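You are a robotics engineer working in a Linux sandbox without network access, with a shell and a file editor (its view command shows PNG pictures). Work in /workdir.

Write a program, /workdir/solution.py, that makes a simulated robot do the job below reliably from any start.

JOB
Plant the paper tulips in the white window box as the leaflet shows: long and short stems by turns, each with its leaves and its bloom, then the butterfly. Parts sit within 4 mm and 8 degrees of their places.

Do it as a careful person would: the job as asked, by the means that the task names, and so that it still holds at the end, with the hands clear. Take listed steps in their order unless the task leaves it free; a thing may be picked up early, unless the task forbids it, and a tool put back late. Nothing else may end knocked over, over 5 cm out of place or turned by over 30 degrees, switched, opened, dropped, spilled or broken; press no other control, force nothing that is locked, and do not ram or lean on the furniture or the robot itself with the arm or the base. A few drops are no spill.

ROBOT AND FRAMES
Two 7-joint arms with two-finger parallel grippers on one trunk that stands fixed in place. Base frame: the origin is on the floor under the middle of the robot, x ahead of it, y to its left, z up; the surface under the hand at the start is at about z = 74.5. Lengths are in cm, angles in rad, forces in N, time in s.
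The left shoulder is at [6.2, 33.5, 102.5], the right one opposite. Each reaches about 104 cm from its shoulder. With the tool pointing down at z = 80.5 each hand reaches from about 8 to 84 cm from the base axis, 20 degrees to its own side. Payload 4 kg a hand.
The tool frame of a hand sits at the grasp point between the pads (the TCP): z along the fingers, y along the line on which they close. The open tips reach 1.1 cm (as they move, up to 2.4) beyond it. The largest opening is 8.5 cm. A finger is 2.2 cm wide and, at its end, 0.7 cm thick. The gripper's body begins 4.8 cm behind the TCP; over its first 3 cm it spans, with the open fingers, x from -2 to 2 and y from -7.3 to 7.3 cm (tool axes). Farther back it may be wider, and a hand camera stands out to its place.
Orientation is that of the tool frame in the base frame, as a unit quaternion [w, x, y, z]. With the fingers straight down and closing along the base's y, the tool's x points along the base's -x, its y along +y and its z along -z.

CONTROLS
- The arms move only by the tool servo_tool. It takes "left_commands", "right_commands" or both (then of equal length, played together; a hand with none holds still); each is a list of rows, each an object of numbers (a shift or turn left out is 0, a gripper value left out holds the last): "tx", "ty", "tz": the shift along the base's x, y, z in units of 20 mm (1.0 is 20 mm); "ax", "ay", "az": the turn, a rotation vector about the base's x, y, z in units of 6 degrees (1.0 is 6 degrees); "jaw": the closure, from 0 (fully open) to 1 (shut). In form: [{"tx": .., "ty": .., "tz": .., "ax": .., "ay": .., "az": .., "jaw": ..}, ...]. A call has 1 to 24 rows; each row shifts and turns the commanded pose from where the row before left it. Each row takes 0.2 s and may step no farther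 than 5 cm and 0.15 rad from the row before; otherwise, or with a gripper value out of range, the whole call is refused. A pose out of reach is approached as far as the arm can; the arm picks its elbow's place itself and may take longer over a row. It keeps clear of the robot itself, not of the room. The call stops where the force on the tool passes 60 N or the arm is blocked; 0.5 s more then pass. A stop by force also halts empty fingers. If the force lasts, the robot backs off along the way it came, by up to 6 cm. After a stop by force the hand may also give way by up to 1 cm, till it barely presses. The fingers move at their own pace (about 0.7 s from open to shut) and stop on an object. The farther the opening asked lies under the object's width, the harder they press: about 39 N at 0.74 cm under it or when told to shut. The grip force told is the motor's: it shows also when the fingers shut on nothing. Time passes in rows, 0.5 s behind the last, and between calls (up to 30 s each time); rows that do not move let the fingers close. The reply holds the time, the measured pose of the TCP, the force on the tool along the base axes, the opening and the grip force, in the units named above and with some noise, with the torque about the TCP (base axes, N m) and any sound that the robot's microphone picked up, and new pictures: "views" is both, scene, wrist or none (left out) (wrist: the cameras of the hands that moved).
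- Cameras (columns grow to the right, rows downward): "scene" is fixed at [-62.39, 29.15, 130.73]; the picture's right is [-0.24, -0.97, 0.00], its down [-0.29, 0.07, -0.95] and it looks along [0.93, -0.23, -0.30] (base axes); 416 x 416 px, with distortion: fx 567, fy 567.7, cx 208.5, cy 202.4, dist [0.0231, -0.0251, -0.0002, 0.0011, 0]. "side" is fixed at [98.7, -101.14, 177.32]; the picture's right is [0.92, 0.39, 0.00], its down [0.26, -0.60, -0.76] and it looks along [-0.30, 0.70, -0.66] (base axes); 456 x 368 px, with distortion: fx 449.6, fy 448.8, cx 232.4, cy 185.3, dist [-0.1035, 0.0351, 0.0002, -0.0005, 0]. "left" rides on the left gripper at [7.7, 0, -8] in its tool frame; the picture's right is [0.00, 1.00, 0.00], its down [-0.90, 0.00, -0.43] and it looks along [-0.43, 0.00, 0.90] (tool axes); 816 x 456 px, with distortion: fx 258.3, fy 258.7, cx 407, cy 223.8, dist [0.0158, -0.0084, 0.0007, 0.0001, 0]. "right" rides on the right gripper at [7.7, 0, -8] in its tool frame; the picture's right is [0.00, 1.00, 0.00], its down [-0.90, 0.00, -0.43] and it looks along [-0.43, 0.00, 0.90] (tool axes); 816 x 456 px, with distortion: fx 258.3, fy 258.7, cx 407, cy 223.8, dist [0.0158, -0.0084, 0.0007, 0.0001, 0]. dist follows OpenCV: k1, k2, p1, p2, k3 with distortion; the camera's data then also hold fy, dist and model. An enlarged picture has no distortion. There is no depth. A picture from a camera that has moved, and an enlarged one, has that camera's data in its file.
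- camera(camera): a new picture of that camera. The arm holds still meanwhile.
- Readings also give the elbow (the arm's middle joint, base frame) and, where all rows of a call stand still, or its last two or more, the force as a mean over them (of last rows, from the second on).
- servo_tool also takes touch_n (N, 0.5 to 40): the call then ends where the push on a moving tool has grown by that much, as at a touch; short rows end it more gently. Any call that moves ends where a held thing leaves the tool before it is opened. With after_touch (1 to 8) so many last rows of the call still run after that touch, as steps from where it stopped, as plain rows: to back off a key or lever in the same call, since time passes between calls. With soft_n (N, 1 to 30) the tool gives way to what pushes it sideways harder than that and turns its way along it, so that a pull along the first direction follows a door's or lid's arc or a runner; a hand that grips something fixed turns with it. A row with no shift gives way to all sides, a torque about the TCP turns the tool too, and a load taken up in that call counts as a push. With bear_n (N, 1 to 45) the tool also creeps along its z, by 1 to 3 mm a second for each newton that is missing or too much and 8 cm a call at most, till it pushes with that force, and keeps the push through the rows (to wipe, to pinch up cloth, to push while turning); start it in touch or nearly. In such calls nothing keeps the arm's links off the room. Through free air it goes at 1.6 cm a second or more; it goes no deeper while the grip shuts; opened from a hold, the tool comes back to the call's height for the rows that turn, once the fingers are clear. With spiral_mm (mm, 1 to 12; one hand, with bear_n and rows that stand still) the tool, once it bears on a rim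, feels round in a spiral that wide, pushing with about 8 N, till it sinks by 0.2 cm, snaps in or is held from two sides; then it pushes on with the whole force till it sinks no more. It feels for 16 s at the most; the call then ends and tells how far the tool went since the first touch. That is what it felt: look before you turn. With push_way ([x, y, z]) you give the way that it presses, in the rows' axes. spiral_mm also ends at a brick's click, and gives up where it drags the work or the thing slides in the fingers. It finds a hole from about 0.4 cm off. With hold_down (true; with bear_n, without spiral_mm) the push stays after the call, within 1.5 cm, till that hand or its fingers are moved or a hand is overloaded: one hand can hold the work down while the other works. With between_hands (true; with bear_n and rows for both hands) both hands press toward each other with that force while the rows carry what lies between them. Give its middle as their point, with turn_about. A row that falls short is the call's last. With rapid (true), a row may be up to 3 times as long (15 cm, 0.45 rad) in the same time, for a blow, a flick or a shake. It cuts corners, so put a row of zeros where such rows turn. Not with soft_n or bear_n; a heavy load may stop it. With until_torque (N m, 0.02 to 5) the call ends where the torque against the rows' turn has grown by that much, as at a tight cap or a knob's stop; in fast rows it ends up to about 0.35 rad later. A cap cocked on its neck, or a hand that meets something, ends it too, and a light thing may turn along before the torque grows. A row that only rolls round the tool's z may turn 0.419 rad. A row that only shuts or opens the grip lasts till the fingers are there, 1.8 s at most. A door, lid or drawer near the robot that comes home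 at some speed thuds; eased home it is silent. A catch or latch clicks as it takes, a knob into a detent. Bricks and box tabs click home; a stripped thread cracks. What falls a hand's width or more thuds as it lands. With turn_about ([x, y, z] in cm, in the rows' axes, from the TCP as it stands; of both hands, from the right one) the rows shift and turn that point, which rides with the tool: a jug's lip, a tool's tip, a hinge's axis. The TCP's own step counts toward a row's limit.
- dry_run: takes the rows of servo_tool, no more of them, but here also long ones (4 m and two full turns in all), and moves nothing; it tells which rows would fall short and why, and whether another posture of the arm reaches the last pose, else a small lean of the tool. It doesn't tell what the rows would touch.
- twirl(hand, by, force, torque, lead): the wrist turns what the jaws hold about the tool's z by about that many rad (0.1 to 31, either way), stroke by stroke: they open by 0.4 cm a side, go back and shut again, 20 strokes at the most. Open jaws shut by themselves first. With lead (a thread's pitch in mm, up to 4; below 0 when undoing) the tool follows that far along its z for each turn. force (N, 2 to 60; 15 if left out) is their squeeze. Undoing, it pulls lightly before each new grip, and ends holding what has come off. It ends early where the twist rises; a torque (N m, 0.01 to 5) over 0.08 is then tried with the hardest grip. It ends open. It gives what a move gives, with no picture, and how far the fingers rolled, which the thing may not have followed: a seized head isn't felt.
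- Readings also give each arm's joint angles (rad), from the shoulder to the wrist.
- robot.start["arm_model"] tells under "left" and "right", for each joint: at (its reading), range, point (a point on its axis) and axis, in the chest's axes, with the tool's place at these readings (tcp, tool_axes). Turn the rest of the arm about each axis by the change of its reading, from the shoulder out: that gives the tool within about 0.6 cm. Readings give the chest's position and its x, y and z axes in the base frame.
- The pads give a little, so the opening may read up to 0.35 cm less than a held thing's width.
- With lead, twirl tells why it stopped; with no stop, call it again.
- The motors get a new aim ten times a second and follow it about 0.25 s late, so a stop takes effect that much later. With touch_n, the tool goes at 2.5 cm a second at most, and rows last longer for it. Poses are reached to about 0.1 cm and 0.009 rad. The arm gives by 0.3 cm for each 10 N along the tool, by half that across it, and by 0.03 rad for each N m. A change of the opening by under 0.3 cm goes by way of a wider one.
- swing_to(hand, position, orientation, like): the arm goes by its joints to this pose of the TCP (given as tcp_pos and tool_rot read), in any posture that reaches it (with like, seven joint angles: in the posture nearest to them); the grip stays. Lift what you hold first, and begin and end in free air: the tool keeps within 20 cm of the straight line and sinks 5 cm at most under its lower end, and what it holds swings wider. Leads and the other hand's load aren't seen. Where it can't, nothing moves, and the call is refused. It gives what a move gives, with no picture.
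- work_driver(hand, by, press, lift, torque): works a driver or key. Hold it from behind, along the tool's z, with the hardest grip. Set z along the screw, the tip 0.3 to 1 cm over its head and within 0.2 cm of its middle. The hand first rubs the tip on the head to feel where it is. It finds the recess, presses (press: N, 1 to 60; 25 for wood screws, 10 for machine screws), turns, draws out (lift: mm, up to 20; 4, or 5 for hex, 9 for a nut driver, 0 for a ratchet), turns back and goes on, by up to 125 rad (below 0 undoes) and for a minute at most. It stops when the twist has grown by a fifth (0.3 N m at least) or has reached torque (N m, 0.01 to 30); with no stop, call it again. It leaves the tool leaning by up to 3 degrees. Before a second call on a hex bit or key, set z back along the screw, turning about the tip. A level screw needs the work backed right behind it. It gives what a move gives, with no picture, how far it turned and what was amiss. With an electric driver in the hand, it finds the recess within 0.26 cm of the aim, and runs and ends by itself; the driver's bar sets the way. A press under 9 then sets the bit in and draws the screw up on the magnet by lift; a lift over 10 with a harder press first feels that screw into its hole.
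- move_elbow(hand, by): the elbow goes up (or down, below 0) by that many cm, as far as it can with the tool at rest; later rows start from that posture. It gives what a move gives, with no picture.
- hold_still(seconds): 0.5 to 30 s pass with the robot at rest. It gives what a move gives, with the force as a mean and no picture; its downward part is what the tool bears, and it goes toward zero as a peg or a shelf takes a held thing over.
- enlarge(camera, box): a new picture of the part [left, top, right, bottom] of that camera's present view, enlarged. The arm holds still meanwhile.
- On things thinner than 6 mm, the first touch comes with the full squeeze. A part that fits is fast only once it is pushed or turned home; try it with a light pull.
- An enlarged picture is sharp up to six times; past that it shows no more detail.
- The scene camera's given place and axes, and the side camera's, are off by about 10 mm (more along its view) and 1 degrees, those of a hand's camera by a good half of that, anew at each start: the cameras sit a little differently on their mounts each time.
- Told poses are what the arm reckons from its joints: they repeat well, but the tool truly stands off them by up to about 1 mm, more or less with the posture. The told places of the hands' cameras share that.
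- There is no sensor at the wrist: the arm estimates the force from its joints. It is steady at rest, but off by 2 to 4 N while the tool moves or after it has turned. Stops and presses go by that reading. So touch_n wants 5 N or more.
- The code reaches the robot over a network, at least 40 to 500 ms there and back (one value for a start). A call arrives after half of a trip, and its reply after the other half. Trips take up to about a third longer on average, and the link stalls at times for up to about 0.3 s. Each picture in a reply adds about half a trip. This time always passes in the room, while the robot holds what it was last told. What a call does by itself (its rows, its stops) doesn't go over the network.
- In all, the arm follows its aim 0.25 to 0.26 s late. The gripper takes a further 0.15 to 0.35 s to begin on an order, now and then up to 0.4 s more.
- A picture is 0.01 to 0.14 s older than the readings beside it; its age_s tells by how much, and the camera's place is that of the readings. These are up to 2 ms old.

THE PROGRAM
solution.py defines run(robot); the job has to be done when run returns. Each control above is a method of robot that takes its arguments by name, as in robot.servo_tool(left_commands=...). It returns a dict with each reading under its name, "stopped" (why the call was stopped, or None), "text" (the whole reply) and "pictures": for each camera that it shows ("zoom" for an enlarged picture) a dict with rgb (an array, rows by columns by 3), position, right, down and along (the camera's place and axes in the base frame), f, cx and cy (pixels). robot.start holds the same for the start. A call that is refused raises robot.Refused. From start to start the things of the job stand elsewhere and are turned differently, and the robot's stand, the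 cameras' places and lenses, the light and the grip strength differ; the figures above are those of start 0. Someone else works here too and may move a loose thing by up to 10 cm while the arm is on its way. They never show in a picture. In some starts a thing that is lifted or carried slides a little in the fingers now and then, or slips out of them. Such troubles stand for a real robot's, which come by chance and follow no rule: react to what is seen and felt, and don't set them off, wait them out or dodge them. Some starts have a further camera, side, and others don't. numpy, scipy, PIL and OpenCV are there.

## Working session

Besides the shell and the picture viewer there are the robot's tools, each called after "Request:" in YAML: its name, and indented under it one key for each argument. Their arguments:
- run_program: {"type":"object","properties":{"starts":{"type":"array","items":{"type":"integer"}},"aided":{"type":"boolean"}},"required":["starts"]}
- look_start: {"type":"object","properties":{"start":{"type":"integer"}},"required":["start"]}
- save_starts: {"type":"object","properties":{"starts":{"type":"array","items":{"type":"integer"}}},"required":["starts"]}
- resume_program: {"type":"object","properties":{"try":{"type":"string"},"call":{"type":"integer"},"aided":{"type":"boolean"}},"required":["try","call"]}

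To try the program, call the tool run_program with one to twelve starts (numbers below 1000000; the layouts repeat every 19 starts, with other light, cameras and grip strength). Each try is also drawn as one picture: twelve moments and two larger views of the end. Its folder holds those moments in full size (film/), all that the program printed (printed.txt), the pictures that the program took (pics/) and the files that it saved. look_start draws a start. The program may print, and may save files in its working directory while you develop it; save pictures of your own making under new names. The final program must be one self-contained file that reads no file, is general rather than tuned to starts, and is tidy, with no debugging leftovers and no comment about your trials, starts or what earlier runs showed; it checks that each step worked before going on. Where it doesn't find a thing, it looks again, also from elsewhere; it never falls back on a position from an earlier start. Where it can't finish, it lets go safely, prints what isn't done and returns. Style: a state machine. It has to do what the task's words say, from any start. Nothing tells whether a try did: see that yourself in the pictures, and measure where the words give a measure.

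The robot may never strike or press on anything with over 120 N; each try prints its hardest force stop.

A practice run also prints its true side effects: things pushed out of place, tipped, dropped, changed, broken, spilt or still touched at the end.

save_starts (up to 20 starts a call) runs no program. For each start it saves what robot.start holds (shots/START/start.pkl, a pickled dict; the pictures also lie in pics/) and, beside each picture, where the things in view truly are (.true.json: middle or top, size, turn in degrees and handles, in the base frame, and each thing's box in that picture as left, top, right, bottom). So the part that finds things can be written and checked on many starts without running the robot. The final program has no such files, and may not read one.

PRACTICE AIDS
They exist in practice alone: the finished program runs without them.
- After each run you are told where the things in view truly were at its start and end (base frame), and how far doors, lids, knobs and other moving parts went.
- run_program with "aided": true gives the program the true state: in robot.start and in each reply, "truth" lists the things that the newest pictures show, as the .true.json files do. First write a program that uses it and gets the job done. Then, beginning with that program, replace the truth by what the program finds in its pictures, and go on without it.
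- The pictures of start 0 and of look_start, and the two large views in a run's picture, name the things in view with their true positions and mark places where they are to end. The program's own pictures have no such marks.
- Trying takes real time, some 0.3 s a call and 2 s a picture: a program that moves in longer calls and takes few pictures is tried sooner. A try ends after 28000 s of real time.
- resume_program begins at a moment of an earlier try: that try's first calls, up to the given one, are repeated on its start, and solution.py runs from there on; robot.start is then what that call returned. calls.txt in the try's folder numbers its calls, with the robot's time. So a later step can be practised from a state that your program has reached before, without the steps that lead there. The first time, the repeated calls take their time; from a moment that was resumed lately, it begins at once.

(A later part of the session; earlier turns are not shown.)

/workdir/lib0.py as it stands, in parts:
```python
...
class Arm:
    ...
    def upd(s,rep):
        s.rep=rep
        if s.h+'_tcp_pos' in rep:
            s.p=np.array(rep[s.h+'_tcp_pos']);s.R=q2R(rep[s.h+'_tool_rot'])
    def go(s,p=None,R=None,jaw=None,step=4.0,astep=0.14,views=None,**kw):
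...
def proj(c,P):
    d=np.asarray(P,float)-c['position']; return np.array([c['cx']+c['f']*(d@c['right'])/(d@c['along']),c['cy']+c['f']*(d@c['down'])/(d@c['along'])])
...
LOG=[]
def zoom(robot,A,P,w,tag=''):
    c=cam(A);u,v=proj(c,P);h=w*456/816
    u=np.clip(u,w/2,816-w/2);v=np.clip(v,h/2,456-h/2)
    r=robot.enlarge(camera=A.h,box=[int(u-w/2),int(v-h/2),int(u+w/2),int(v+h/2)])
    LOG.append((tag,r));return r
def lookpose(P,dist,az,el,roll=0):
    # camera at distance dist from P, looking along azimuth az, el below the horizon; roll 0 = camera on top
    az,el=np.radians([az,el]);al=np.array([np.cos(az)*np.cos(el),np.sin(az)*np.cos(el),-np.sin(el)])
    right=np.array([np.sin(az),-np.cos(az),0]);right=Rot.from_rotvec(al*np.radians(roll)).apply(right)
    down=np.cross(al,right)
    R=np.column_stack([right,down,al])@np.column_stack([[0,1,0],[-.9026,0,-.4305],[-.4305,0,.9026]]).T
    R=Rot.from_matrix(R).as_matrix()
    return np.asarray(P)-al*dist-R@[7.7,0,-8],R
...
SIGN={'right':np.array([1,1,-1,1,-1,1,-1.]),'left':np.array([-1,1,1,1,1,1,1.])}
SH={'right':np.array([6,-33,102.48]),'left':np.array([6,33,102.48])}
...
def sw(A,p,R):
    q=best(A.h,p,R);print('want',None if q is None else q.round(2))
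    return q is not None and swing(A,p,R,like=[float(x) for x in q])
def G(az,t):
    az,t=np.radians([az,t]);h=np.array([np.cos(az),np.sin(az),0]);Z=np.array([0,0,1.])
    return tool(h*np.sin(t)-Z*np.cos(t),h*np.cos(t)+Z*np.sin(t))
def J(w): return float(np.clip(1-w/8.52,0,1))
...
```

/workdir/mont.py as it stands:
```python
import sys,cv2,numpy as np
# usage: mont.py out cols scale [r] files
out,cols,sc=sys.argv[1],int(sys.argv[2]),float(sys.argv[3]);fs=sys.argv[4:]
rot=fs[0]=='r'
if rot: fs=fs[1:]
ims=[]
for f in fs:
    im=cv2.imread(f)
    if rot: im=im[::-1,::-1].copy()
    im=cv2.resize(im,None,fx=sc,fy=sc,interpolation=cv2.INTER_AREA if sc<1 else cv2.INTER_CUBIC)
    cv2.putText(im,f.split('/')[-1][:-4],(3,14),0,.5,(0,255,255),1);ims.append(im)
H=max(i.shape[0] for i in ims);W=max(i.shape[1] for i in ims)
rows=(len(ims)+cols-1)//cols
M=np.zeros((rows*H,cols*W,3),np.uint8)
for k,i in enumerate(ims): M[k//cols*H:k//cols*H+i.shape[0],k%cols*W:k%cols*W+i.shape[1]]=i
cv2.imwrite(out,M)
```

View /workdir/tmp/a.png

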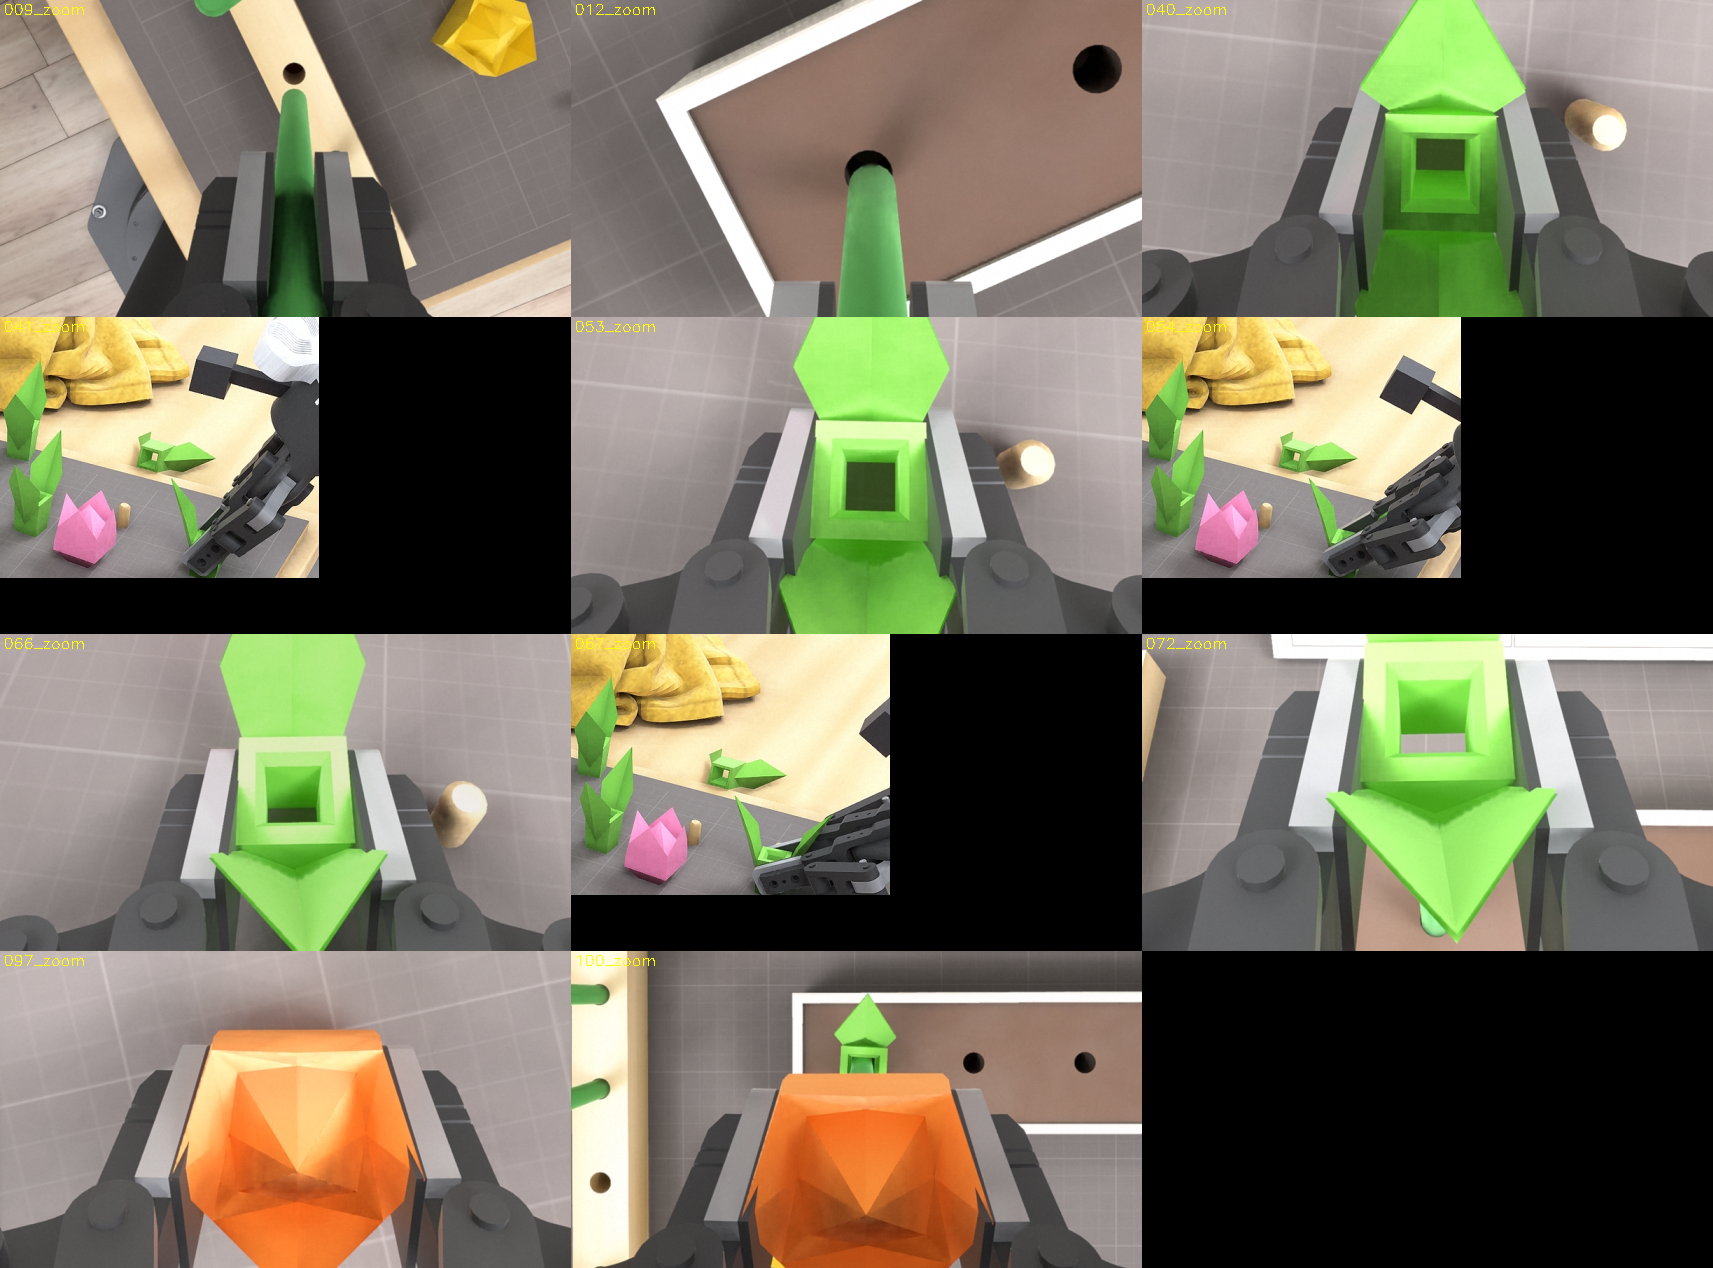

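```bash
cd /workdir; cat lib0.py > solution.py; cat >> solution.py <<'E'
def run(robot):
    t0=time.time()
    A=Arm(robot,'right');B=Arm(robot,'left');B.go([35,45,110])
    M=[]
    def mv(p,R,**k):
        a=(A.p,A.R,A.rep['right_joint angles'],A.rep['time']);t=time.time();A.go(p,R,step=4.9,astep=.149,**k);M.append((a,(np.array(p),R),(A.p,A.R,A.rep['right_joint angles'],A.rep['time'])))
        print(np.round(A.p-p,2),A.rep['right_joint angles'],round(A.rep['time']-a[3],1),round(time.time()-t,1))
    sw(A,np.array([60,-20,105.]),G(10,25))
    for k in range(6):
        r=robot.servo_tool(right_commands=[dict(tx=.025*(k>1))]);print(r['right_tcp_pos'],r['time'])
    A.upd(r)
    for p,az,t in (([45,0,100],40,20),([75,-25,100],45,30),([85,-35,95],-10,50),([60,-10,100],45,30),([40,-30,100],-60,30),([60,-10,100],45,30),([50,-20,100],100,10),([70,-25,100],45,45),([35,-10,100],0,20),([60,-20,105],10,25)):
        mv(p,G(az,t))
    print(robot.dry_run(right_commands=[dict(tx=10),dict(tx=15),dict(tx=-25,az=20),dict(az=15)]))
    t=A.rep['time'];r=robot.move_elbow(hand='right',by=10);A.upd(r);print(r['time']-t,r['right_joint angles'])
    for p,az,t in (([45,0,100],40,20),([75,-25,100],45,30)):
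        tt=A.rep['time'];sw(A,np.array(p,float),G(az,t));print(A.rep['time']-tt)
    # bloom on its side, to see the socket
    P=np.array([64.9,-26.7,75.4]);R=G(32,45);g=P+Z*2.3-R[:,2]*1.0
    mv(g+Z*15,R,jaw=J(6));mv(g,R);A.go(jaw=J(2.8));A.go();mv(g+Z*25,R)
    R2=G(32,-20);mv([55,-15,108],R2)
    Rr=R2@R.T;C=A.p+Rr@(P-g)
    print('bloom bottom',C,Rr@Z)
    for n in range(1):
        c=robot.start['pictures']['side'];u,v=proj(c,C);robot.enlarge(camera='side',box=[int(u-45),int(v-40),int(u+45),int(v+40)])
    R3=G(-58,-45);mv([55,-10,108],R3);Rr=R3@R.T;C=A.p+Rr@(P-g);print('bloom bottom',C,Rr@Z)
    for d,az,el in ((24,-58,12),(24,-80,25)):
        p,R=lookpose(C,d,az,el);sw(B,p,R);zoom(robot,B,C,150)
    pickle.dump((M,LOG),open('log.pkl','wb'))
E
```

```text
(no output)
```

Request:
run_program:
  starts: [9,0]

```text
start 9: the program ran to its end; ended at 82 s after 34 calls; force stops 0; side effects: tulip orange is still touched; picture: runs/008_start9/film.png
truly, at the start (base frame, cm): long paper stem middle [46.1, 0.2, 83.4], turned -45.0 degrees; paper leaf pair middle [74.5, -44.5, 78.9], turned 141.0 degrees; red paper tulip middle [61.8, -34.8, 77.9], turned -77.0 degrees; short paper stem middle [39.1, -6.9, 81.9], turned -45.0 degrees; paper leaf pair middle [93.4, -50.5, 74.5], turned 133.0 degrees; yellow paper tulip middle [51.2, -7.9, 77.9], turned -10.0 degrees; long paper stem middle [49.7, 3.7, 83.4], turned -45.0 degrees; paper leaf pair middle [83.4, -34.6, 78.9], turned -141.0 degrees; pink paper tulip middle [78.4, -36.7, 77.9], turned -141.0 degrees; short paper stem middle [42.6, -3.4, 81.9], turned -45.0 degrees; paper leaf pair middle [94.6, -38.3, 78.9], turned -129.0 degrees; purple paper tulip middle [51.3, -21.6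, 77.9], turned 148.0 degrees; long paper stem middle [53.2, 7.2, 83.4], turned -45.0 degrees; paper leaf pair middle [102.1, -31.7, 78.9], turned 92.0 degrees; orange paper tulip middle [64.9, -26.7, 77.9], turned 122.0 degrees; blue butterfly pick middle [54.3, 18.5, 75.6], turned 153.0 degrees
truly, at the end (base frame, cm): long paper stem middle [46.1, 0.2, 83.4], turned -45.0 degrees; paper leaf pair middle [74.5, -44.5, 78.9], turned 141.0 degrees; red paper tulip middle [61.8, -34.8, 77.9], turned -77.0 degrees; short paper stem middle [39.1, -6.9, 81.9], turned -45.0 degrees; paper leaf pair middle [93.4, -50.5, 74.5], turned 133.0 degrees; yellow paper tulip middle [51.2, -7.9, 77.9], turned -10.0 degrees; long paper stem middle [49.7, 3.7, 83.4], turned -45.0 degrees; paper leaf pair middle [83.4, -34.6, 78.9], turned -141.0 degrees; pink paper tulip middle [78.4, -36.7, 77.9], turned -141.0 degrees; short paper stem middle [42.6, -3.4, 81.9], turned -45.0 degrees; paper leaf pair middle [94.6, -38.3, 78.9], turned -129.0 degrees; purple paper tulip middle [51.3, -21.6, 77.9], turned 148.0 degrees; long paper stem middle [53.2, 7.2, 83.4], turned -45.0 degrees; paper leaf pair middle [102.1, -31.7, 78.9], turned 92.0 degrees; orange paper tulip middle [55.1, -15.6, 107.0], turned 122.0 degrees; blue butterfly pick middle [54.3, 18.5, 75.6], turned 153.0 degrees
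3, 0.747, -0.335, 1.077, -0.182, 0.976, 0.867] 2.4 2.2
[-0.05  0.04 -0.06] [0.244, 0.798, 0.372, 1.386, -0.323, 0.15, 0.021] 3.0 3.0
[ 0.02 -0.18 -0.01] [0.035, 0.431, -0.332, 1.634, -0.166, 0.628, 0.586] 3.2 2.9
[0.06 0.08 0.  ] [1.655, 0.23, 1.323, 2.072, 0.356, 0.944, -1.592] 3.6 3.9
[-0.09  0.04  0.04] [0.075, 0.426, -0.286, 1.628, -0.187, 0.639, 0.592] 4.4 4.1
[-0.04 -0.07 -0.02] [-0.168, 0.44, -0.494, 1.52, 0.026, 1.208, 1.461] 2.2 2.6
[-0.06  0.02 -0.08] [-0.478, 0.621, -0.525, 1.546, -0.552, 0.588, 1.292] 2.4 2.3
[-0.07 -0.03  0.08] [0.955, 0.047, 0.065, 2.033, 0.354, 0.873, -1.093] 3.7 3.5
[ 0.11  0.02 -0.04] [0.461, 0.309, 0.286, 1.58, -0.101, 0.833, 0.024] 2.1 2.7
{'stopped': None, 'text': 'right hand would fall short: row 2, 3, 4 (row 2: joint 4 at its end (1 is at the shoulder); short by 25.0 cm and 0.0 rad; no clear posture reaches the last pose from here; it does with the tool turned by [-0.017, -0.244, 0.07] rad about the base axes)', 'right hand would fall short': 'row 2, 3, 4 (row 2: joint 4 at its end (1 is at the shoulder); short by 25.0 cm and 0.0 rad; no clear posture reaches the last pose from here; it does with the tool turned by [-0.017, -0.244, 0.07] rad about the base axes)', 'pictures': {}}
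1.3999999999999986 [0.463, 0.304, 0.288, 1.588, -0.099, 0.826, 0.021]
want [ 0.51  0.3  -0.25  1.73  0.12  0.78 -0.11]
swing None 49.9 [-0.04  0.01 -0.01] [0.518, 0.305, -0.244, 1.724, 0.129, 0.771, -0.117] [17.2, -27.3, 142.6]
2.3999999999999986
want [-0.11  0.72 -0.12  1.1  -0.35  0.99  0.96]
swing None 54.0 [-0.01 -0.03  0.02] [-0.119, 0.724, -0.14, 1.086, -0.337, 0.995, 0.948] [33.5, -36.8, 134.09]
4.100000000000001
[-0.    0.01 -0.04] [-0.637, 0.62, -0.714, 1.936, -0.876, 0.117, 1.559] 2.1 2.0
[0.01 0.04 0.04] [-0.759, 1.161, -0.974, 1.995, -0.62, -0.367, 1.67] 1.6 2.1
[ 0.13  0.01 -0.11] [-0.454, 0.372, -0.41, 1.796, -0.756, 0.475, 1.269] 2.8 3.9
[ 0.31 -0.6  -0.13] [0.4, 0.806, 0.096, 0.576, 0.005, 2.054, 0.237] 3.5 5.2
bloom bottom [ 53.2521875  -16.88586396 105.95828538] [0.76859259 0.48026996 0.42261826]
[ 0.27 -5.55 -0.05] [0.372, 0.803, 0.021, 0.581, 0.042, 2.049, 0.199] 1.7 1.5
bloom bottom [ 53.67647619 -12.99982882 107.24289322] [ 5.29919264e-01 -8.48048096e-01  2.25367332e-16]
want [ 0.26  0.85 -0.12  2.48  0.72 -1.89  0.19]
refused it found no way there; nothing moved
want [-0.05  0.62 -0.15  2.    1.4  -1.39 -0.49]
swing None 81.5 [ 0.06  0.02 -0.03] [-0.086, 0.634, -0.187, 2.0, 1.403, -1.368, -0.478] [30.69, 35.59, 136.39]

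start 0: the program ran to its end; ended at 76 s after 34 calls; force stops 0; side effects: none; picture: runs/008_start0/film.png
truly, at the start (base frame, cm): long paper stem middle [42.6, 10.8, 83.4], turned -45.0 degrees; paper leaf pair middle [81.0, -33.6, 78.9], turned -104.0 degrees; red paper tulip middle [67.1, -20.4, 77.9], turned 24.0 degrees; short paper stem middle [35.5, 3.7, 81.9], turned -45.0 degrees; paper leaf pair middle [74.5, -24.9, 78.9], turned 61.0 degrees; yellow paper tulip middle [46.5, -10.5, 77.9], turned -154.0 degrees; long paper stem middle [46.1, 14.3, 83.4], turned -45.0 degrees; paper leaf pair middle [89.6, -28.6, 78.9], turned 47.0 degrees; pink paper tulip middle [69.6, -28.4, 77.9], turned -28.0 degrees; short paper stem middle [39.1, 7.2, 81.9], turned -45.0 degrees; paper leaf pair middle [96.7, -11.0, 78.9], turned -75.0 degrees; purple paper tulip middle [50.0, -17.5, 77.9], turned 146.0 degrees; long paper stem middle [49.7, 17.9, 83.4], turned -45.0 degrees; paper leaf pair middle [94.5, -24.5, 78.9], turned 52.0 degrees; orange paper tulip middle [57.1, -18.8, 77.9], turned 157.0 degrees; blue butterfly pick middle [50.4, 24.4, 75.9], turned 130.0 degrees
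truly, at the end (base frame, cm): long paper stem middle [42.6, 10.8, 83.4], turned -45.0 degrees; paper leaf pair middle [81.0, -33.6, 78.9], turned -104.0 degrees; red paper tulip middle [67.1, -20.4, 77.9], turned 24.0 degrees; short paper stem middle [35.5, 3.7, 81.9], turned -45.0 degrees; paper leaf pair middle [74.5, -24.9, 78.9], turned 63.0 degrees; yellow paper tulip middle [46.5, -10.5, 77.9], turned -154.0 degrees; long paper stem middle [46.1, 14.3, 83.4], turned -45.0 degrees; paper leaf pair middle [89.6, -28.6, 78.9], turned 47.0 degrees; pink paper tulip middle [73.7, -29.2, 77.1], turned -3.0 degrees; short paper stem middle [39.1, 7.2, 81.9], turned -45.0 degrees; paper leaf pair middle [96.7, -11.0, 78.9], turned -75.0 degrees; purple paper tulip middle [50.0, -17.5, 77.9], turned 146.0 degrees; long paper stem middle [49.7, 17.9, 83.4], turned -45.0 degrees; paper leaf pair middle [94.5, -24.5, 78.9], turned 52.0 degrees; orange paper tulip middle [57.1, -18.8, 77.9], turned 157.0 degrees; blue butterfly pick middle [50.4, 24.4, 75.9], turned 130.0 degrees
09, 0.747, -0.33, 1.079, -0.178, 0.974, 0.867] 2.2 2.5
[-0.02 -0.05  0.03] [0.229, 0.792, 0.353, 1.388, -0.328, 0.145, 0.038] 2.1 2.0
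[ 0.05 -0.08  0.02] [0.042, 0.433, -0.326, 1.628, -0.168, 0.634, 0.585] 3.0 2.7
[-0.03  0.05 -0.01] [1.665, 0.246, 1.34, 2.072, 0.342, 0.944, -1.581] 4.1 4.0
[ 0.03 -0.05  0.09] [0.072, 0.428, -0.286, 1.625, -0.192, 0.642, 0.609] 3.3 3.3
[ 0.    0.02 -0.06] [-0.155, 0.44, -0.482, 1.52, 0.024, 1.206, 1.447] 2.0 2.4
[ 0.04 -0.04 -0.04] [-0.471, 0.621, -0.517, 1.539, -0.55, 0.595, 1.295] 2.3 2.2
[-0.01 -0.04  0.14] [0.972, 0.042, 0.079, 2.039, 0.363, 0.866, -1.108] 3.3 3.2
[-0.05  0.05 -0.04] [0.407, 0.304, 0.208, 1.583, -0.059, 0.829, -0.016] 2.6 2.9
{'stopped': None, 'text': 'right hand would fall short: row 2, 3, 4 (row 2: joint 4 at its end (1 is at the shoulder); short by 25.0 cm and 0.0 rad; no clear posture reaches the last pose from here; it does with the tool turned by [-0.017, -0.244, 0.07] rad about the base axes)', 'right hand would fall short': 'row 2, 3, 4 (row 2: joint 4 at its end (1 is at the shoulder); short by 25.0 cm and 0.0 rad; no clear posture reaches the last pose from here; it does with the tool turned by [-0.017, -0.244, 0.07] rad about the base axes)', 'pictures': {}}
1.0 [0.408, 0.304, 0.208, 1.581, -0.058, 0.829, -0.019]
want [ 0.51  0.3  -0.25  1.73  0.12  0.78 -0.11]
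swing None 45.2 [ 0.07 -0.    0.01] [0.525, 0.305, -0.229, 1.723, 0.117, 0.771, -0.105] [17.1, -27.2, 142.58]
2.8000000000000043
want [-0.11  0.72 -0.12  1.1  -0.35  0.99  0.96]
swing None 49.0 [ 0.02 -0.03 -0.04] [-0.12, 0.724, -0.145, 1.087, -0.33, 0.991, 0.948] [33.59, -36.88, 133.99]
3.799999999999997
[-0.03  0.01  0.11] [-0.634, 0.614, -0.71, 1.934, -0.866, 0.124, 1.543] 1.7 1.7
[ 0.14  0.06 -0.03] [-0.763, 1.171, -0.983, 1.99, -0.644, -0.367, 1.703] 1.4 2.4
[-0.1  -0.03 -0.15] [-0.473, 0.37, -0.436, 1.806, -0.745, 0.459, 1.262] 2.6 2.4
[ 0.38 -0.52 -0.15] [0.421, 0.806, 0.169, 0.579, -0.042, 2.051, 0.258] 2.9 3.3
bloom bottom [ 53.3221875  -16.80586396 105.93828538] [0.76859259 0.48026996 0.42261826]
[ 0.24 -5.48 -0.2 ] [0.396, 0.805, 0.091, 0.583, 0.003, 2.049, 0.216] 1.7 1.6
bloom bottom [ 53.64647619 -12.92982882 107.09289322] [ 5.29919264e-01 -8.48048096e-01  2.25367332e-16]
want [ 0.25  0.86 -0.11  2.48  0.73 -1.9   0.2 ]
refused it found no way there; nothing moved
want [-0.06  0.63 -0.15  2.01  1.4  -1.39 -0.49]
swing None 75.3 [-0.05 -0.06 -0.02] [-0.086, 0.632, -0.19, 2.002, 1.407, -1.363, -0.485] [30.59, 35.69, 136.5]
```

```bash
cd /workdir; ls runs; cd runs/008*/pics; cut -c1-600 ../printed.txt;  python3 /workdir/mont.py /workdir/tmp/a.png 3 .7 $(ls *_zoom.png)
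```

```text
002_start9
003_start9
004_start9
005_start9
006_start9
007_start9
008_start0
008_start9bash: cd: too many arguments
cut: ../printed.txt: No such file or directory
ls: cannot access '*_zoom.png': No such file or directory
Traceback (most recent call last):
  File "/workdir/mont.py", line 4, in <module>
    rot=fs[0]=='r'
        ~~^^^
IndexError: list index out of range
```

View /workdir/tmp/a.png

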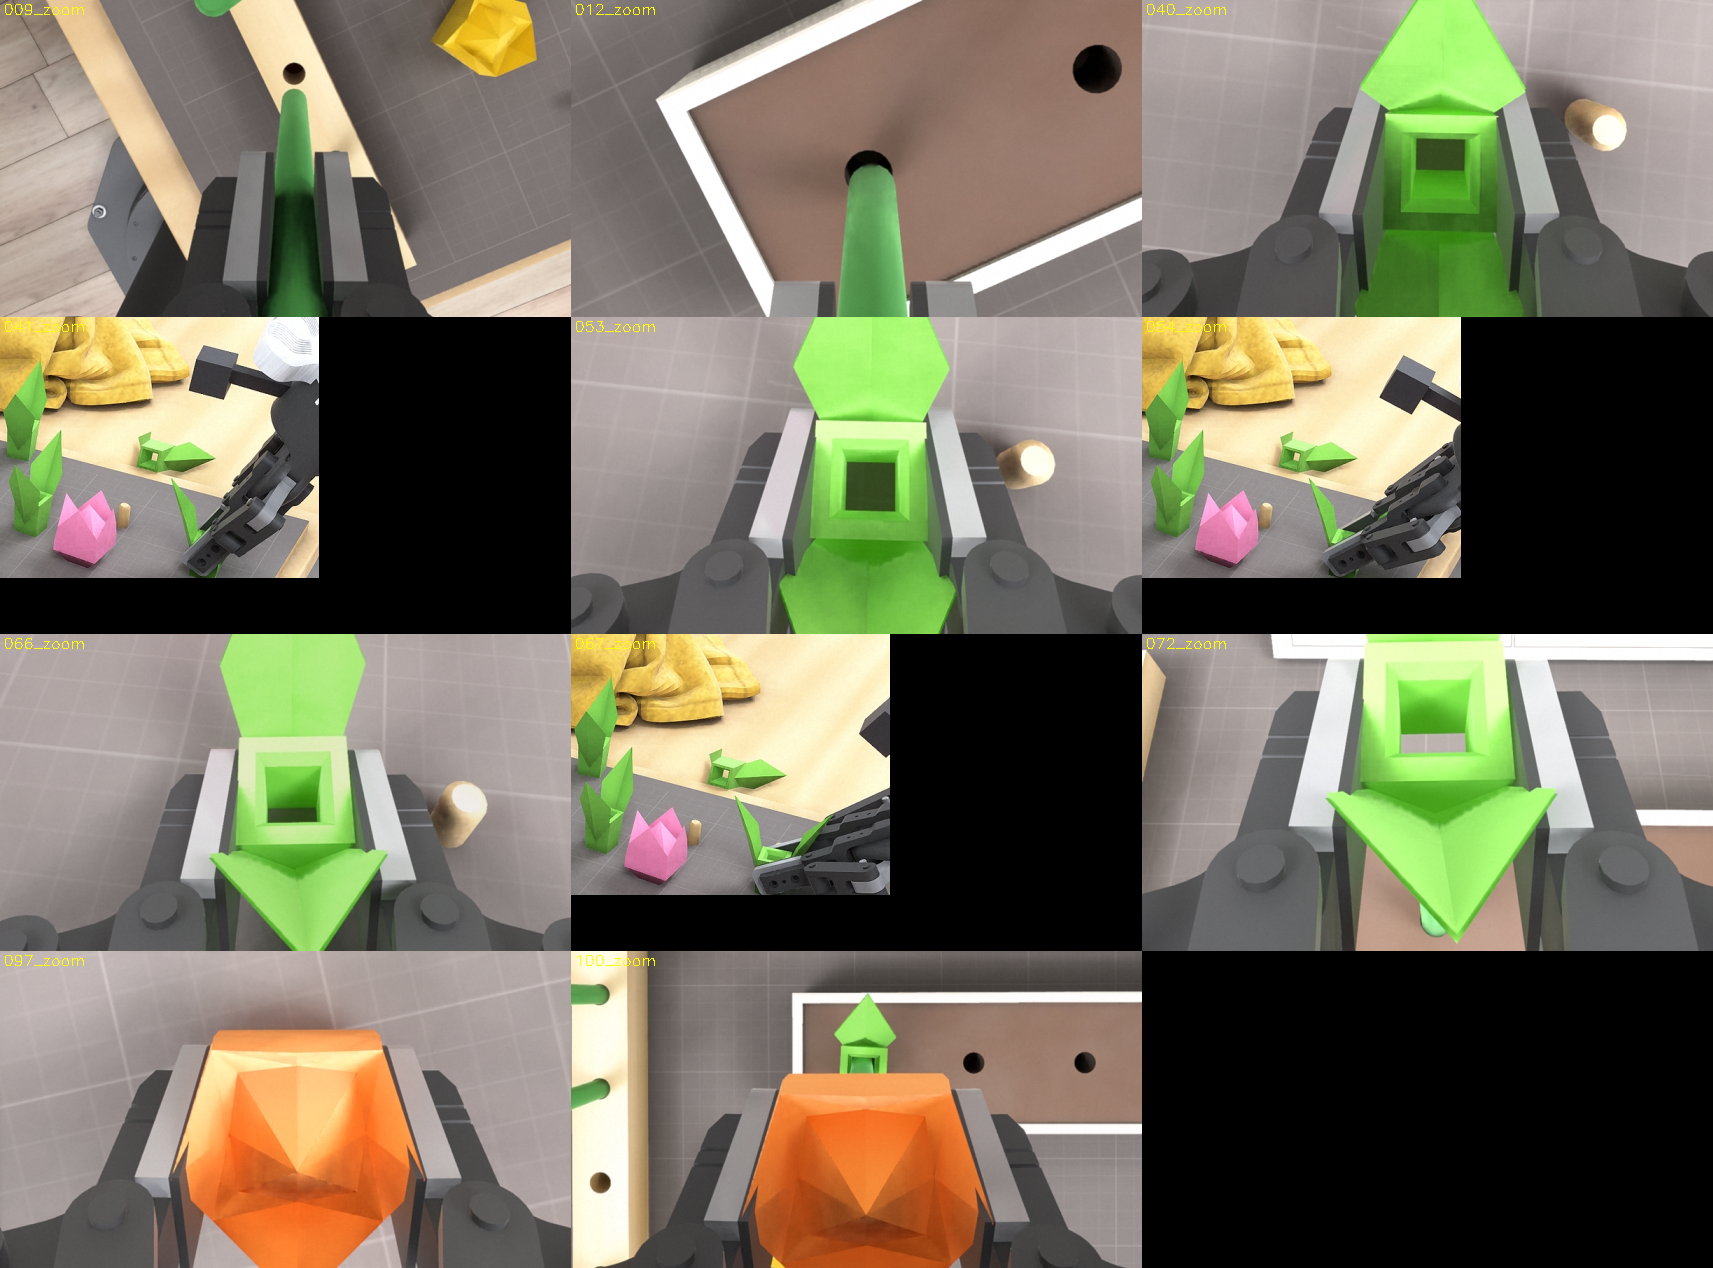

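```bash
cd /workdir; head -12 runs/008_start9/printed.txt | cut -c1-200; cd runs/008_start9/pics;  python3 /workdir/mont.py /workdir/tmp/a.png 3 .6 $(ls *_zoom.png); cd /workdir; cat > tmp/ctl.py <<'E'
import sys;sys.path.insert(0,'/workdir')
from lib0 import *
np.set_printoptions(precision=2,suppress=True,linewidth=170)
M,_=pickle.load(open('runs/008_start9/log.pkl','rb'))
AX=np.array([[0,0,1],[0,1,0]]*3+[[0,0,1.]]);PZ=np.array([0,0,21,42.08,62.9,73.52,90.3])
def fk(q,h='right'):
    R=np.eye(3);t=SH[h].copy();ax=[];pt=[]
    for i in range(7):
        a=AX[i]*SIGN[h][i];p=np.array([0,0,PZ[i]]);ax.append(R@a);pt.append(R@p+t)
        E=Rot.from_rotvec(a*q[i]).as_matrix();t=t+R@(p-E@p);R=R@E
    P=R@[0,0,104.47]+t;ax=np.array(ax);return P,R@np.diag([-1,-1,1.]),np.vstack([np.cross(ax,P-np.array(pt)).T/100,ax.T])
def sim(q,p1,R1,k,W=np.ones(7)):
    q=np.array(q);p0,R0,_=fk(q);rv=Rot.from_matrix(R1@R0.T).as_rotvec()
    for s in np.linspace(0,1,61)[1:]:
        for it in range(2):
            P,R,Jm=fk(q);e=np.r_[(p0+(p1-p0)*s-P)/100,Rot.from_matrix(Rot.from_rotvec(rv*s).as_matrix()@R0@R.T).as_rotvec()]
            Ji=W[:,None]*Jm.T@np.linalg.inv(Jm*W@Jm.T+1e-5*np.eye(6));q=q+Ji@e-k*(np.eye(7)-Ji@Jm)@q
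    return q
for a,(p,R),b in M[:13]:
    print(np.array(b[2]),sim(a[2],p,R,0)-b[2],sim(a[2],p,R,0.01)-b[2])
E
python3 tmp/ctl.py
```

```text
want [ 0.26  0.3   0.    1.58  0.05  0.83 -0.1 ]
swing None 10.7 [-0.03 -0.01  0.05] [0.23, 0.304, -0.03, 1.574, 0.061, 0.831, -0.119] [18.38, -30.59, 142.6]
[59.97, -20.03, 105.04] 11.7
[59.97, -20.03, 105.04] 12.8
[60.05, -19.99, 105.03] 13.8
[60.05, -19.99, 105.04] 14.9
[60.21, -20.02, 105.04] 16.0
[60.2, -20.01, 105.07] 17.0
[-0.07  0.07 -0.13] [0.524, 0.311, -0.237, 1.719, 0.122, 0.777, -0.105] 2.1 2.0
[0.13 0.06 0.14] [-0.213, 0.747, -0.335, 1.077, -0.182, 0.976, 0.867] 2.4 2.2
[-0.05  0.04 -0.06] [0.244, 0.798, 0.372, 1.386, -0.323, 0.15, 0.021] 3.0 3.0
[ 0.02 -0.18 -0.01] [0.035, 0.431, -0.332, 1.634, -0.166, 0.628, 0.586] 3.2 2.9
[ 0.52  0.31 -0.24  1.72  0.12  0.78 -0.1 ] [ 0.   -0.01  0.    0.01 -0.01 -0.   -0.  ] [-0.01 -0.01 -0.01  0.01  0.   -0.   -0.01]
[-0.21  0.75 -0.34  1.08 -0.18  0.98  0.87] [-0.01 -0.01 -0.04  0.02  0.04 -0.01 -0.03] [-0.02 -0.01 -0.05  0.02  0.06 -0.01 -0.04]
[ 0.24  0.8   0.37  1.39 -0.32  0.15  0.02] [-0.01  0.01 -0.02 -0.   -0.03 -0.01  0.04] [-0.03  0.   -0.05 -0.    0.14 -0.02 -0.11]
[ 0.04  0.43 -0.33  1.63 -0.17  0.63  0.59] [ 0.03 -0.01  0.04  0.   -0.02  0.01  0.01] [-0.06  0.   -0.09  0.    0.08  0.01 -0.07]
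[ 1.66  0.23  1.32  2.07  0.36  0.94 -1.59] [-0.76 -0.11 -0.95 -0.03  0.2   0.11 -0.28] [-0.95 -0.11 -1.16 -0.03  0.23  0.13 -0.31]
[ 0.07  0.43 -0.29  1.63 -0.19  0.64  0.59] [ 0.31 -0.01  0.45  0.01 -0.33  0.06  0.27] [ 0.08 -0.01  0.12  0.01 -0.1   0.01  0.09]
[-0.17  0.44 -0.49  1.52  0.03  1.21  1.46] [ 0.01 -0.02  0.01  0.01 -0.01  0.   -0.01] [-0.01 -0.01 -0.02  0.01  0.01  0.   -0.02]
[-0.48  0.62 -0.53  1.55 -0.55  0.59  1.29] [-0.   -0.02  0.    0.01 -0.01 -0.    0.01] [-0.06  0.01 -0.1   0.01  0.1  -0.03 -0.08]
[ 0.95  0.05  0.07  2.03  0.35  0.87 -1.09] [-0.21  0.   -0.23  0.    0.02 -0.   -0.02] [-0.34  0.   -0.36  0.    0.03  0.   -0.03]
[ 0.46  0.31  0.29  1.58 -0.1   0.83  0.02] [-0.06 -0.   -0.09 -0.    0.05 -0.01 -0.05] [-0.22 -0.01 -0.31 -0.    0.16 -0.01 -0.14]
[-0.64  0.62 -0.71  1.94 -0.88  0.12  1.56] [-0.02 -0.02 -0.03  0.02  0.07 -0.   -0.08] [-0.07  0.01 -0.11  0.02  0.58 -0.03 -0.57]
[-0.76  1.16 -0.97  2.   -0.62 -0.37  1.67] [-0.01 -0.03 -0.    0.02 -0.01  0.01 -0.02] [ 0.16 -0.19  0.31  0.02  0.78  0.08 -0.95]
[-0.45  0.37 -0.41  1.8  -0.76  0.47  1.27] [-0.   -0.02 -0.01  0.01  0.01 -0.01 -0.02] [-0.34  0.09 -0.52  0.01  0.61 -0.11 -0.54]
```

View /workdir/tmp/a.png

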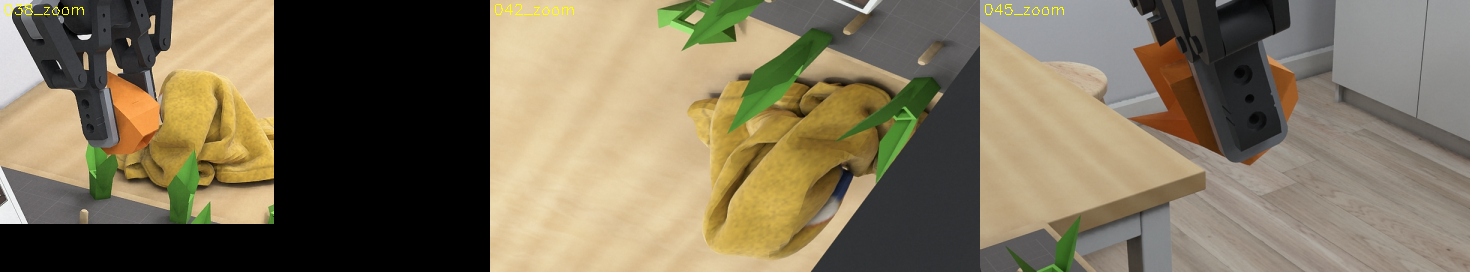

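```bash
cd /workdir; cat lib0.py > solution.py; cat >> solution.py <<'E'
def run(robot):
    A=Arm(robot,'right');B=Arm(robot,'left');B.go([25,48,115])
    def view(P,d,az,el,w,tag,roll=0):
        p,R=lookpose(P,d,az,el,roll)
        if sw(A,p,R): zoom(robot,A,P,w,tag)
    P=np.array([54.3,18.5,75.6])
    sw(A,np.array([50,-10,112.]),G(40,30))
    view(P,32,45,75,140,'fly');view(P,36,45,50,140,'fly');view(P,32,80,55,140,'fly');view(P,34,10,60,140,'fly')
    sw(A,np.array([60,-20,112.]),G(20,30))
    P=np.array([78.4,-36.7,77.9])
    view(P,26,0,88,140,'bloom');view(P,26,39,42,140,'bloom');view(P,26,-6,42,140,'bloom');view(P,26,-40,50,140,'bloom')
    P=np.array([105,-50,75.])
    view(P,45,-10,55,500,'cloth');view(P,50,15,40,500,'cloth')
    P=np.array([64.9,-26.7,75.4]);R=G(32,45);g=P+Z*2.3-R[:,2]*1.0
    sw(A,g+Z*25,R);A.go(jaw=J(6));A.go(g,R);A.go(jaw=J(2.8));A.go();A.go(g+Z*28,R)
    R2=G(60,100);sw(A,np.array([66,0,115.]),R2);Rr=A.R@R.T;Cb=A.p+Rr@(P-g);print('bloom bottom',Cb,Rr@Z)
    R2=G(60,100)@Rot.from_euler('z',90,degrees=True).as_matrix();A.go(A.p,R2);Rr=A.R@R.T;Cb=A.p+Rr@(P-g);n=Rr@Z;print('bloom bottom',Cb,n)
    for d,az,el in ((25,-60,30),(25,-90,20)):
        p,R_=lookpose(Cb,d,az,el)
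        if sw(B,p,R_): zoom(robot,B,Cb,140)
    R2=G(60,100)@Rot.from_euler('z',-90,degrees=True).as_matrix();A.go(A.p,G(60,100));A.go(A.p,R2);Rr=A.R@R.T;Cb=A.p+Rr@(P-g);n=Rr@Z;print('bloom bottom',Cb,n)
    zoom(robot,B,Cb,140)
    c=robot.start['pictures']['side'];u,v=proj(c,Cb);robot.enlarge(camera='side',box=[int(u-45),int(max(0,v-40)),int(u+45),int(max(80,v+40))])
    pickle.dump(LOG,open('log.pkl','wb'))
E
```

```text
(no output)
```

Request:
run_program:
  starts: [9]

```text
start 9: the program ran to its end; ended at 125 s after 37 calls; force stops 0; side effects: tulip orange is still touched; picture: runs/009_start9/film.png
truly, at the start (base frame, cm): long paper stem middle [46.1, 0.2, 83.4], turned -45.0 degrees; paper leaf pair middle [74.5, -44.5, 78.9], turned 141.0 degrees; red paper tulip middle [61.8, -34.8, 77.9], turned -77.0 degrees; short paper stem middle [39.1, -6.9, 81.9], turned -45.0 degrees; paper leaf pair middle [93.4, -50.5, 74.5], turned 133.0 degrees; yellow paper tulip middle [51.2, -7.9, 77.9], turned -10.0 degrees; long paper stem middle [49.7, 3.7, 83.4], turned -45.0 degrees; paper leaf pair middle [83.4, -34.6, 78.9], turned -141.0 degrees; pink paper tulip middle [78.4, -36.7, 77.9], turned -141.0 degrees; short paper stem middle [42.6, -3.4, 81.9], turned -45.0 degrees; paper leaf pair middle [94.6, -38.3, 78.9], turned -129.0 degrees; purple paper tulip middle [51.3, -21.6, 77.9], turned 148.0 degrees; long paper stem middle [53.2, 7.2, 83.4], turned -45.0 degrees; paper leaf pair middle [102.1, -31.7, 78.9], turned 92.0 degrees; orange paper tulip middle [64.9, -26.7, 77.9], turned 122.0 degrees; blue butterfly pick middle [54.3, 18.5, 75.6], turned 153.0 degrees
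truly, at the end (base frame, cm): long paper stem middle [46.1, 0.2, 83.4], turned -45.0 degrees; paper leaf pair middle [74.5, -44.5, 78.9], turned 141.0 degrees; red paper tulip middle [61.8, -34.8, 77.9], turned -77.0 degrees; short paper stem middle [39.1, -6.9, 81.9], turned -45.0 degrees; paper leaf pair middle [93.4, -50.5, 74.5], turned 133.0 degrees; yellow paper tulip middle [51.2, -7.9, 77.9], turned -10.0 degrees; long paper stem middle [49.7, 3.7, 83.4], turned -45.0 degrees; paper leaf pair middle [83.4, -34.6, 78.9], turned -141.0 degrees; pink paper tulip middle [78.4, -36.7, 77.9], turned -141.0 degrees; short paper stem middle [42.6, -3.4, 81.9], turned -45.0 degrees; paper leaf pair middle [94.6, -38.3, 78.9], turned -129.0 degrees; purple paper tulip middle [51.3, -21.6, 77.9], turned 148.0 degrees; long paper stem middle [53.2, 7.2, 83.4], turned -45.0 degrees; paper leaf pair middle [102.1, -31.7, 78.9], turned 92.0 degrees; orange paper tulip middle [64.6, -26.3, 106.6], turned 57.0 degrees; blue butterfly pick middle [54.3, 18.5, 75.6], turned 153.0 degrees
0.047, 1.66, -0.195, 0.899, 0.394] [9.71, -32.19, 144.4]
want [ 0.84  0.45  0.    1.86  0.29  0.12 -0.33]
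swing None 16.5 [ 0.03  0.   -0.04] [0.85, 0.456, 0.016, 1.864, 0.253, 0.119, -0.293] [18.62, -19.5, 140.29]
want None
want [ 0.15  0.72 -0.13  1.94  1.5  -0.85 -0.55]
swing None 21.6 [-0.01 -0.03  0.04] [0.138, 0.724, -0.141, 1.941, 1.496, -0.848, -0.546] [33.6, -29.72, 134.0]
want [ 1.19  0.66 -0.28  1.81 -1.64 -1.05  0.84]
swing None 32.2 [ 0.   -0.01  0.04] [1.201, 0.67, -0.264, 1.796, -1.653, -1.04, 0.848] [15.9, -8.88, 135.6]
want [ 0.19  0.22  0.    1.5  -0.1   0.9   0.2 ]
swing None 39.3 [ 0.01 -0.06 -0.03] [0.229, 0.218, 0.056, 1.504, -0.127, 0.908, 0.223] [14.99, -31.38, 143.6]
want [-0.07  0.68  0.    1.38 -0.06  0.61  0.11]
swing None 41.5 [-0.04 -0.06 -0.06] [-0.075, 0.679, -0.003, 1.374, -0.059, 0.616, 0.11] [32.3, -35.51, 135.2]
want [-0.68  1.06 -0.    1.66  1.5  -1.22 -0.44]
swing None 49.0 [ 0.02 -0.03 -0.01] [-0.684, 1.059, -0.007, 1.658, 1.508, -1.216, -0.443] [34.09, -56.6, 123.09]
want [ 0.03  1.    0.    2.34 -0.13 -1.48 -0.03]
swing None 55.3 [-0.02  0.06  0.06] [0.03, 0.997, 0.002, 2.344, -0.129, -1.477, -0.03] [41.3, -32.5, 125.4]
want [ 0.5   0.9   0.    1.78 -1.44 -1.03  0.5 ]
swing None 60.7 [-0.04  0.03 -0.01] [0.506, 0.902, 0.01, 1.785, -1.435, -1.018, 0.496] [35.21, -17.5, 128.49]
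want [-0.17  0.66 -0.    1.56 -0.06 -0.14  0.05]
swing None 66.2 [-0.04 -0.01 -0.  ] [-0.178, 0.665, -0.01, 1.56, -0.042, -0.138, 0.042] [31.4, -38.1, 135.58]
want [-0.71  0.85 -0.    1.63  1.24 -1.01 -0.64]
swing None 71.5 [-0.05  0.01 -0.02] [-0.724, 0.853, -0.021, 1.63, 1.241, -1.002, -0.632] [29.41, -54.4, 130.2]
want [-0.32  0.34 -0.23  1.81 -0.87  0.52  1.35]
swing None 79.5 [-0.04 -0.01  0.  ] [-0.318, 0.344, -0.229, 1.803, -0.864, 0.52, 1.349] [19.2, -37.9, 142.1]
want [ 0.06  0.69 -0.14  1.82  0.94 -1.29 -0.45]
refused it found no way there; nothing moved
bloom bottom [ 64.85858097 -26.7430984  103.44974306] [0.0034379  0.00298573 0.99998963]
bloom bottom [ 64.20061657 -24.04615067 106.87477289] [ 0.25928748 -0.95791682 -0.12314776]
want [ 0.35  0.53 -0.17  1.98  0.71 -0.93 -0.33]
swing None 103.2 [-0.05 -0.02 -0.05] [0.325, 0.543, -0.195, 1.974, 0.698, -0.918, -0.309] [26.59, 26.61, 138.6]
want [ 0.19  0.99 -0.    1.28  1.37 -1.48 -0.86]
swing None 113.0 [-0.    0.01 -0.07] [2.84, -1.25, 2.082, 1.302, 2.176, -0.871, -0.974] [44.4, 43.4, 116.3]
bloom bottom [ 66.99047909 -25.63595194 106.90137142] [-0.96012894 -0.24861293 -0.12784374]
```

```bash
cd /workdir; cd runs/009_start9/pics; ls *zoom.png | tr '\n' ' ';  python3 /workdir/mont.py /workdir/tmp/a.png 2 1 $(ls *_zoom.png|head -8); python3 /workdir/mont.py /workdir/tmp/b.png 2 1 $(ls *_zoom.png|tail -n +9)
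```

```text
005_zoom.png 008_zoom.png 011_zoom.png 015_zoom.png 018_zoom.png 021_zoom.png 024_zoom.png 027_zoom.png 030_zoom.png 044_zoom.png 047_zoom.png 051_zoom.png 052_zoom.png 
```

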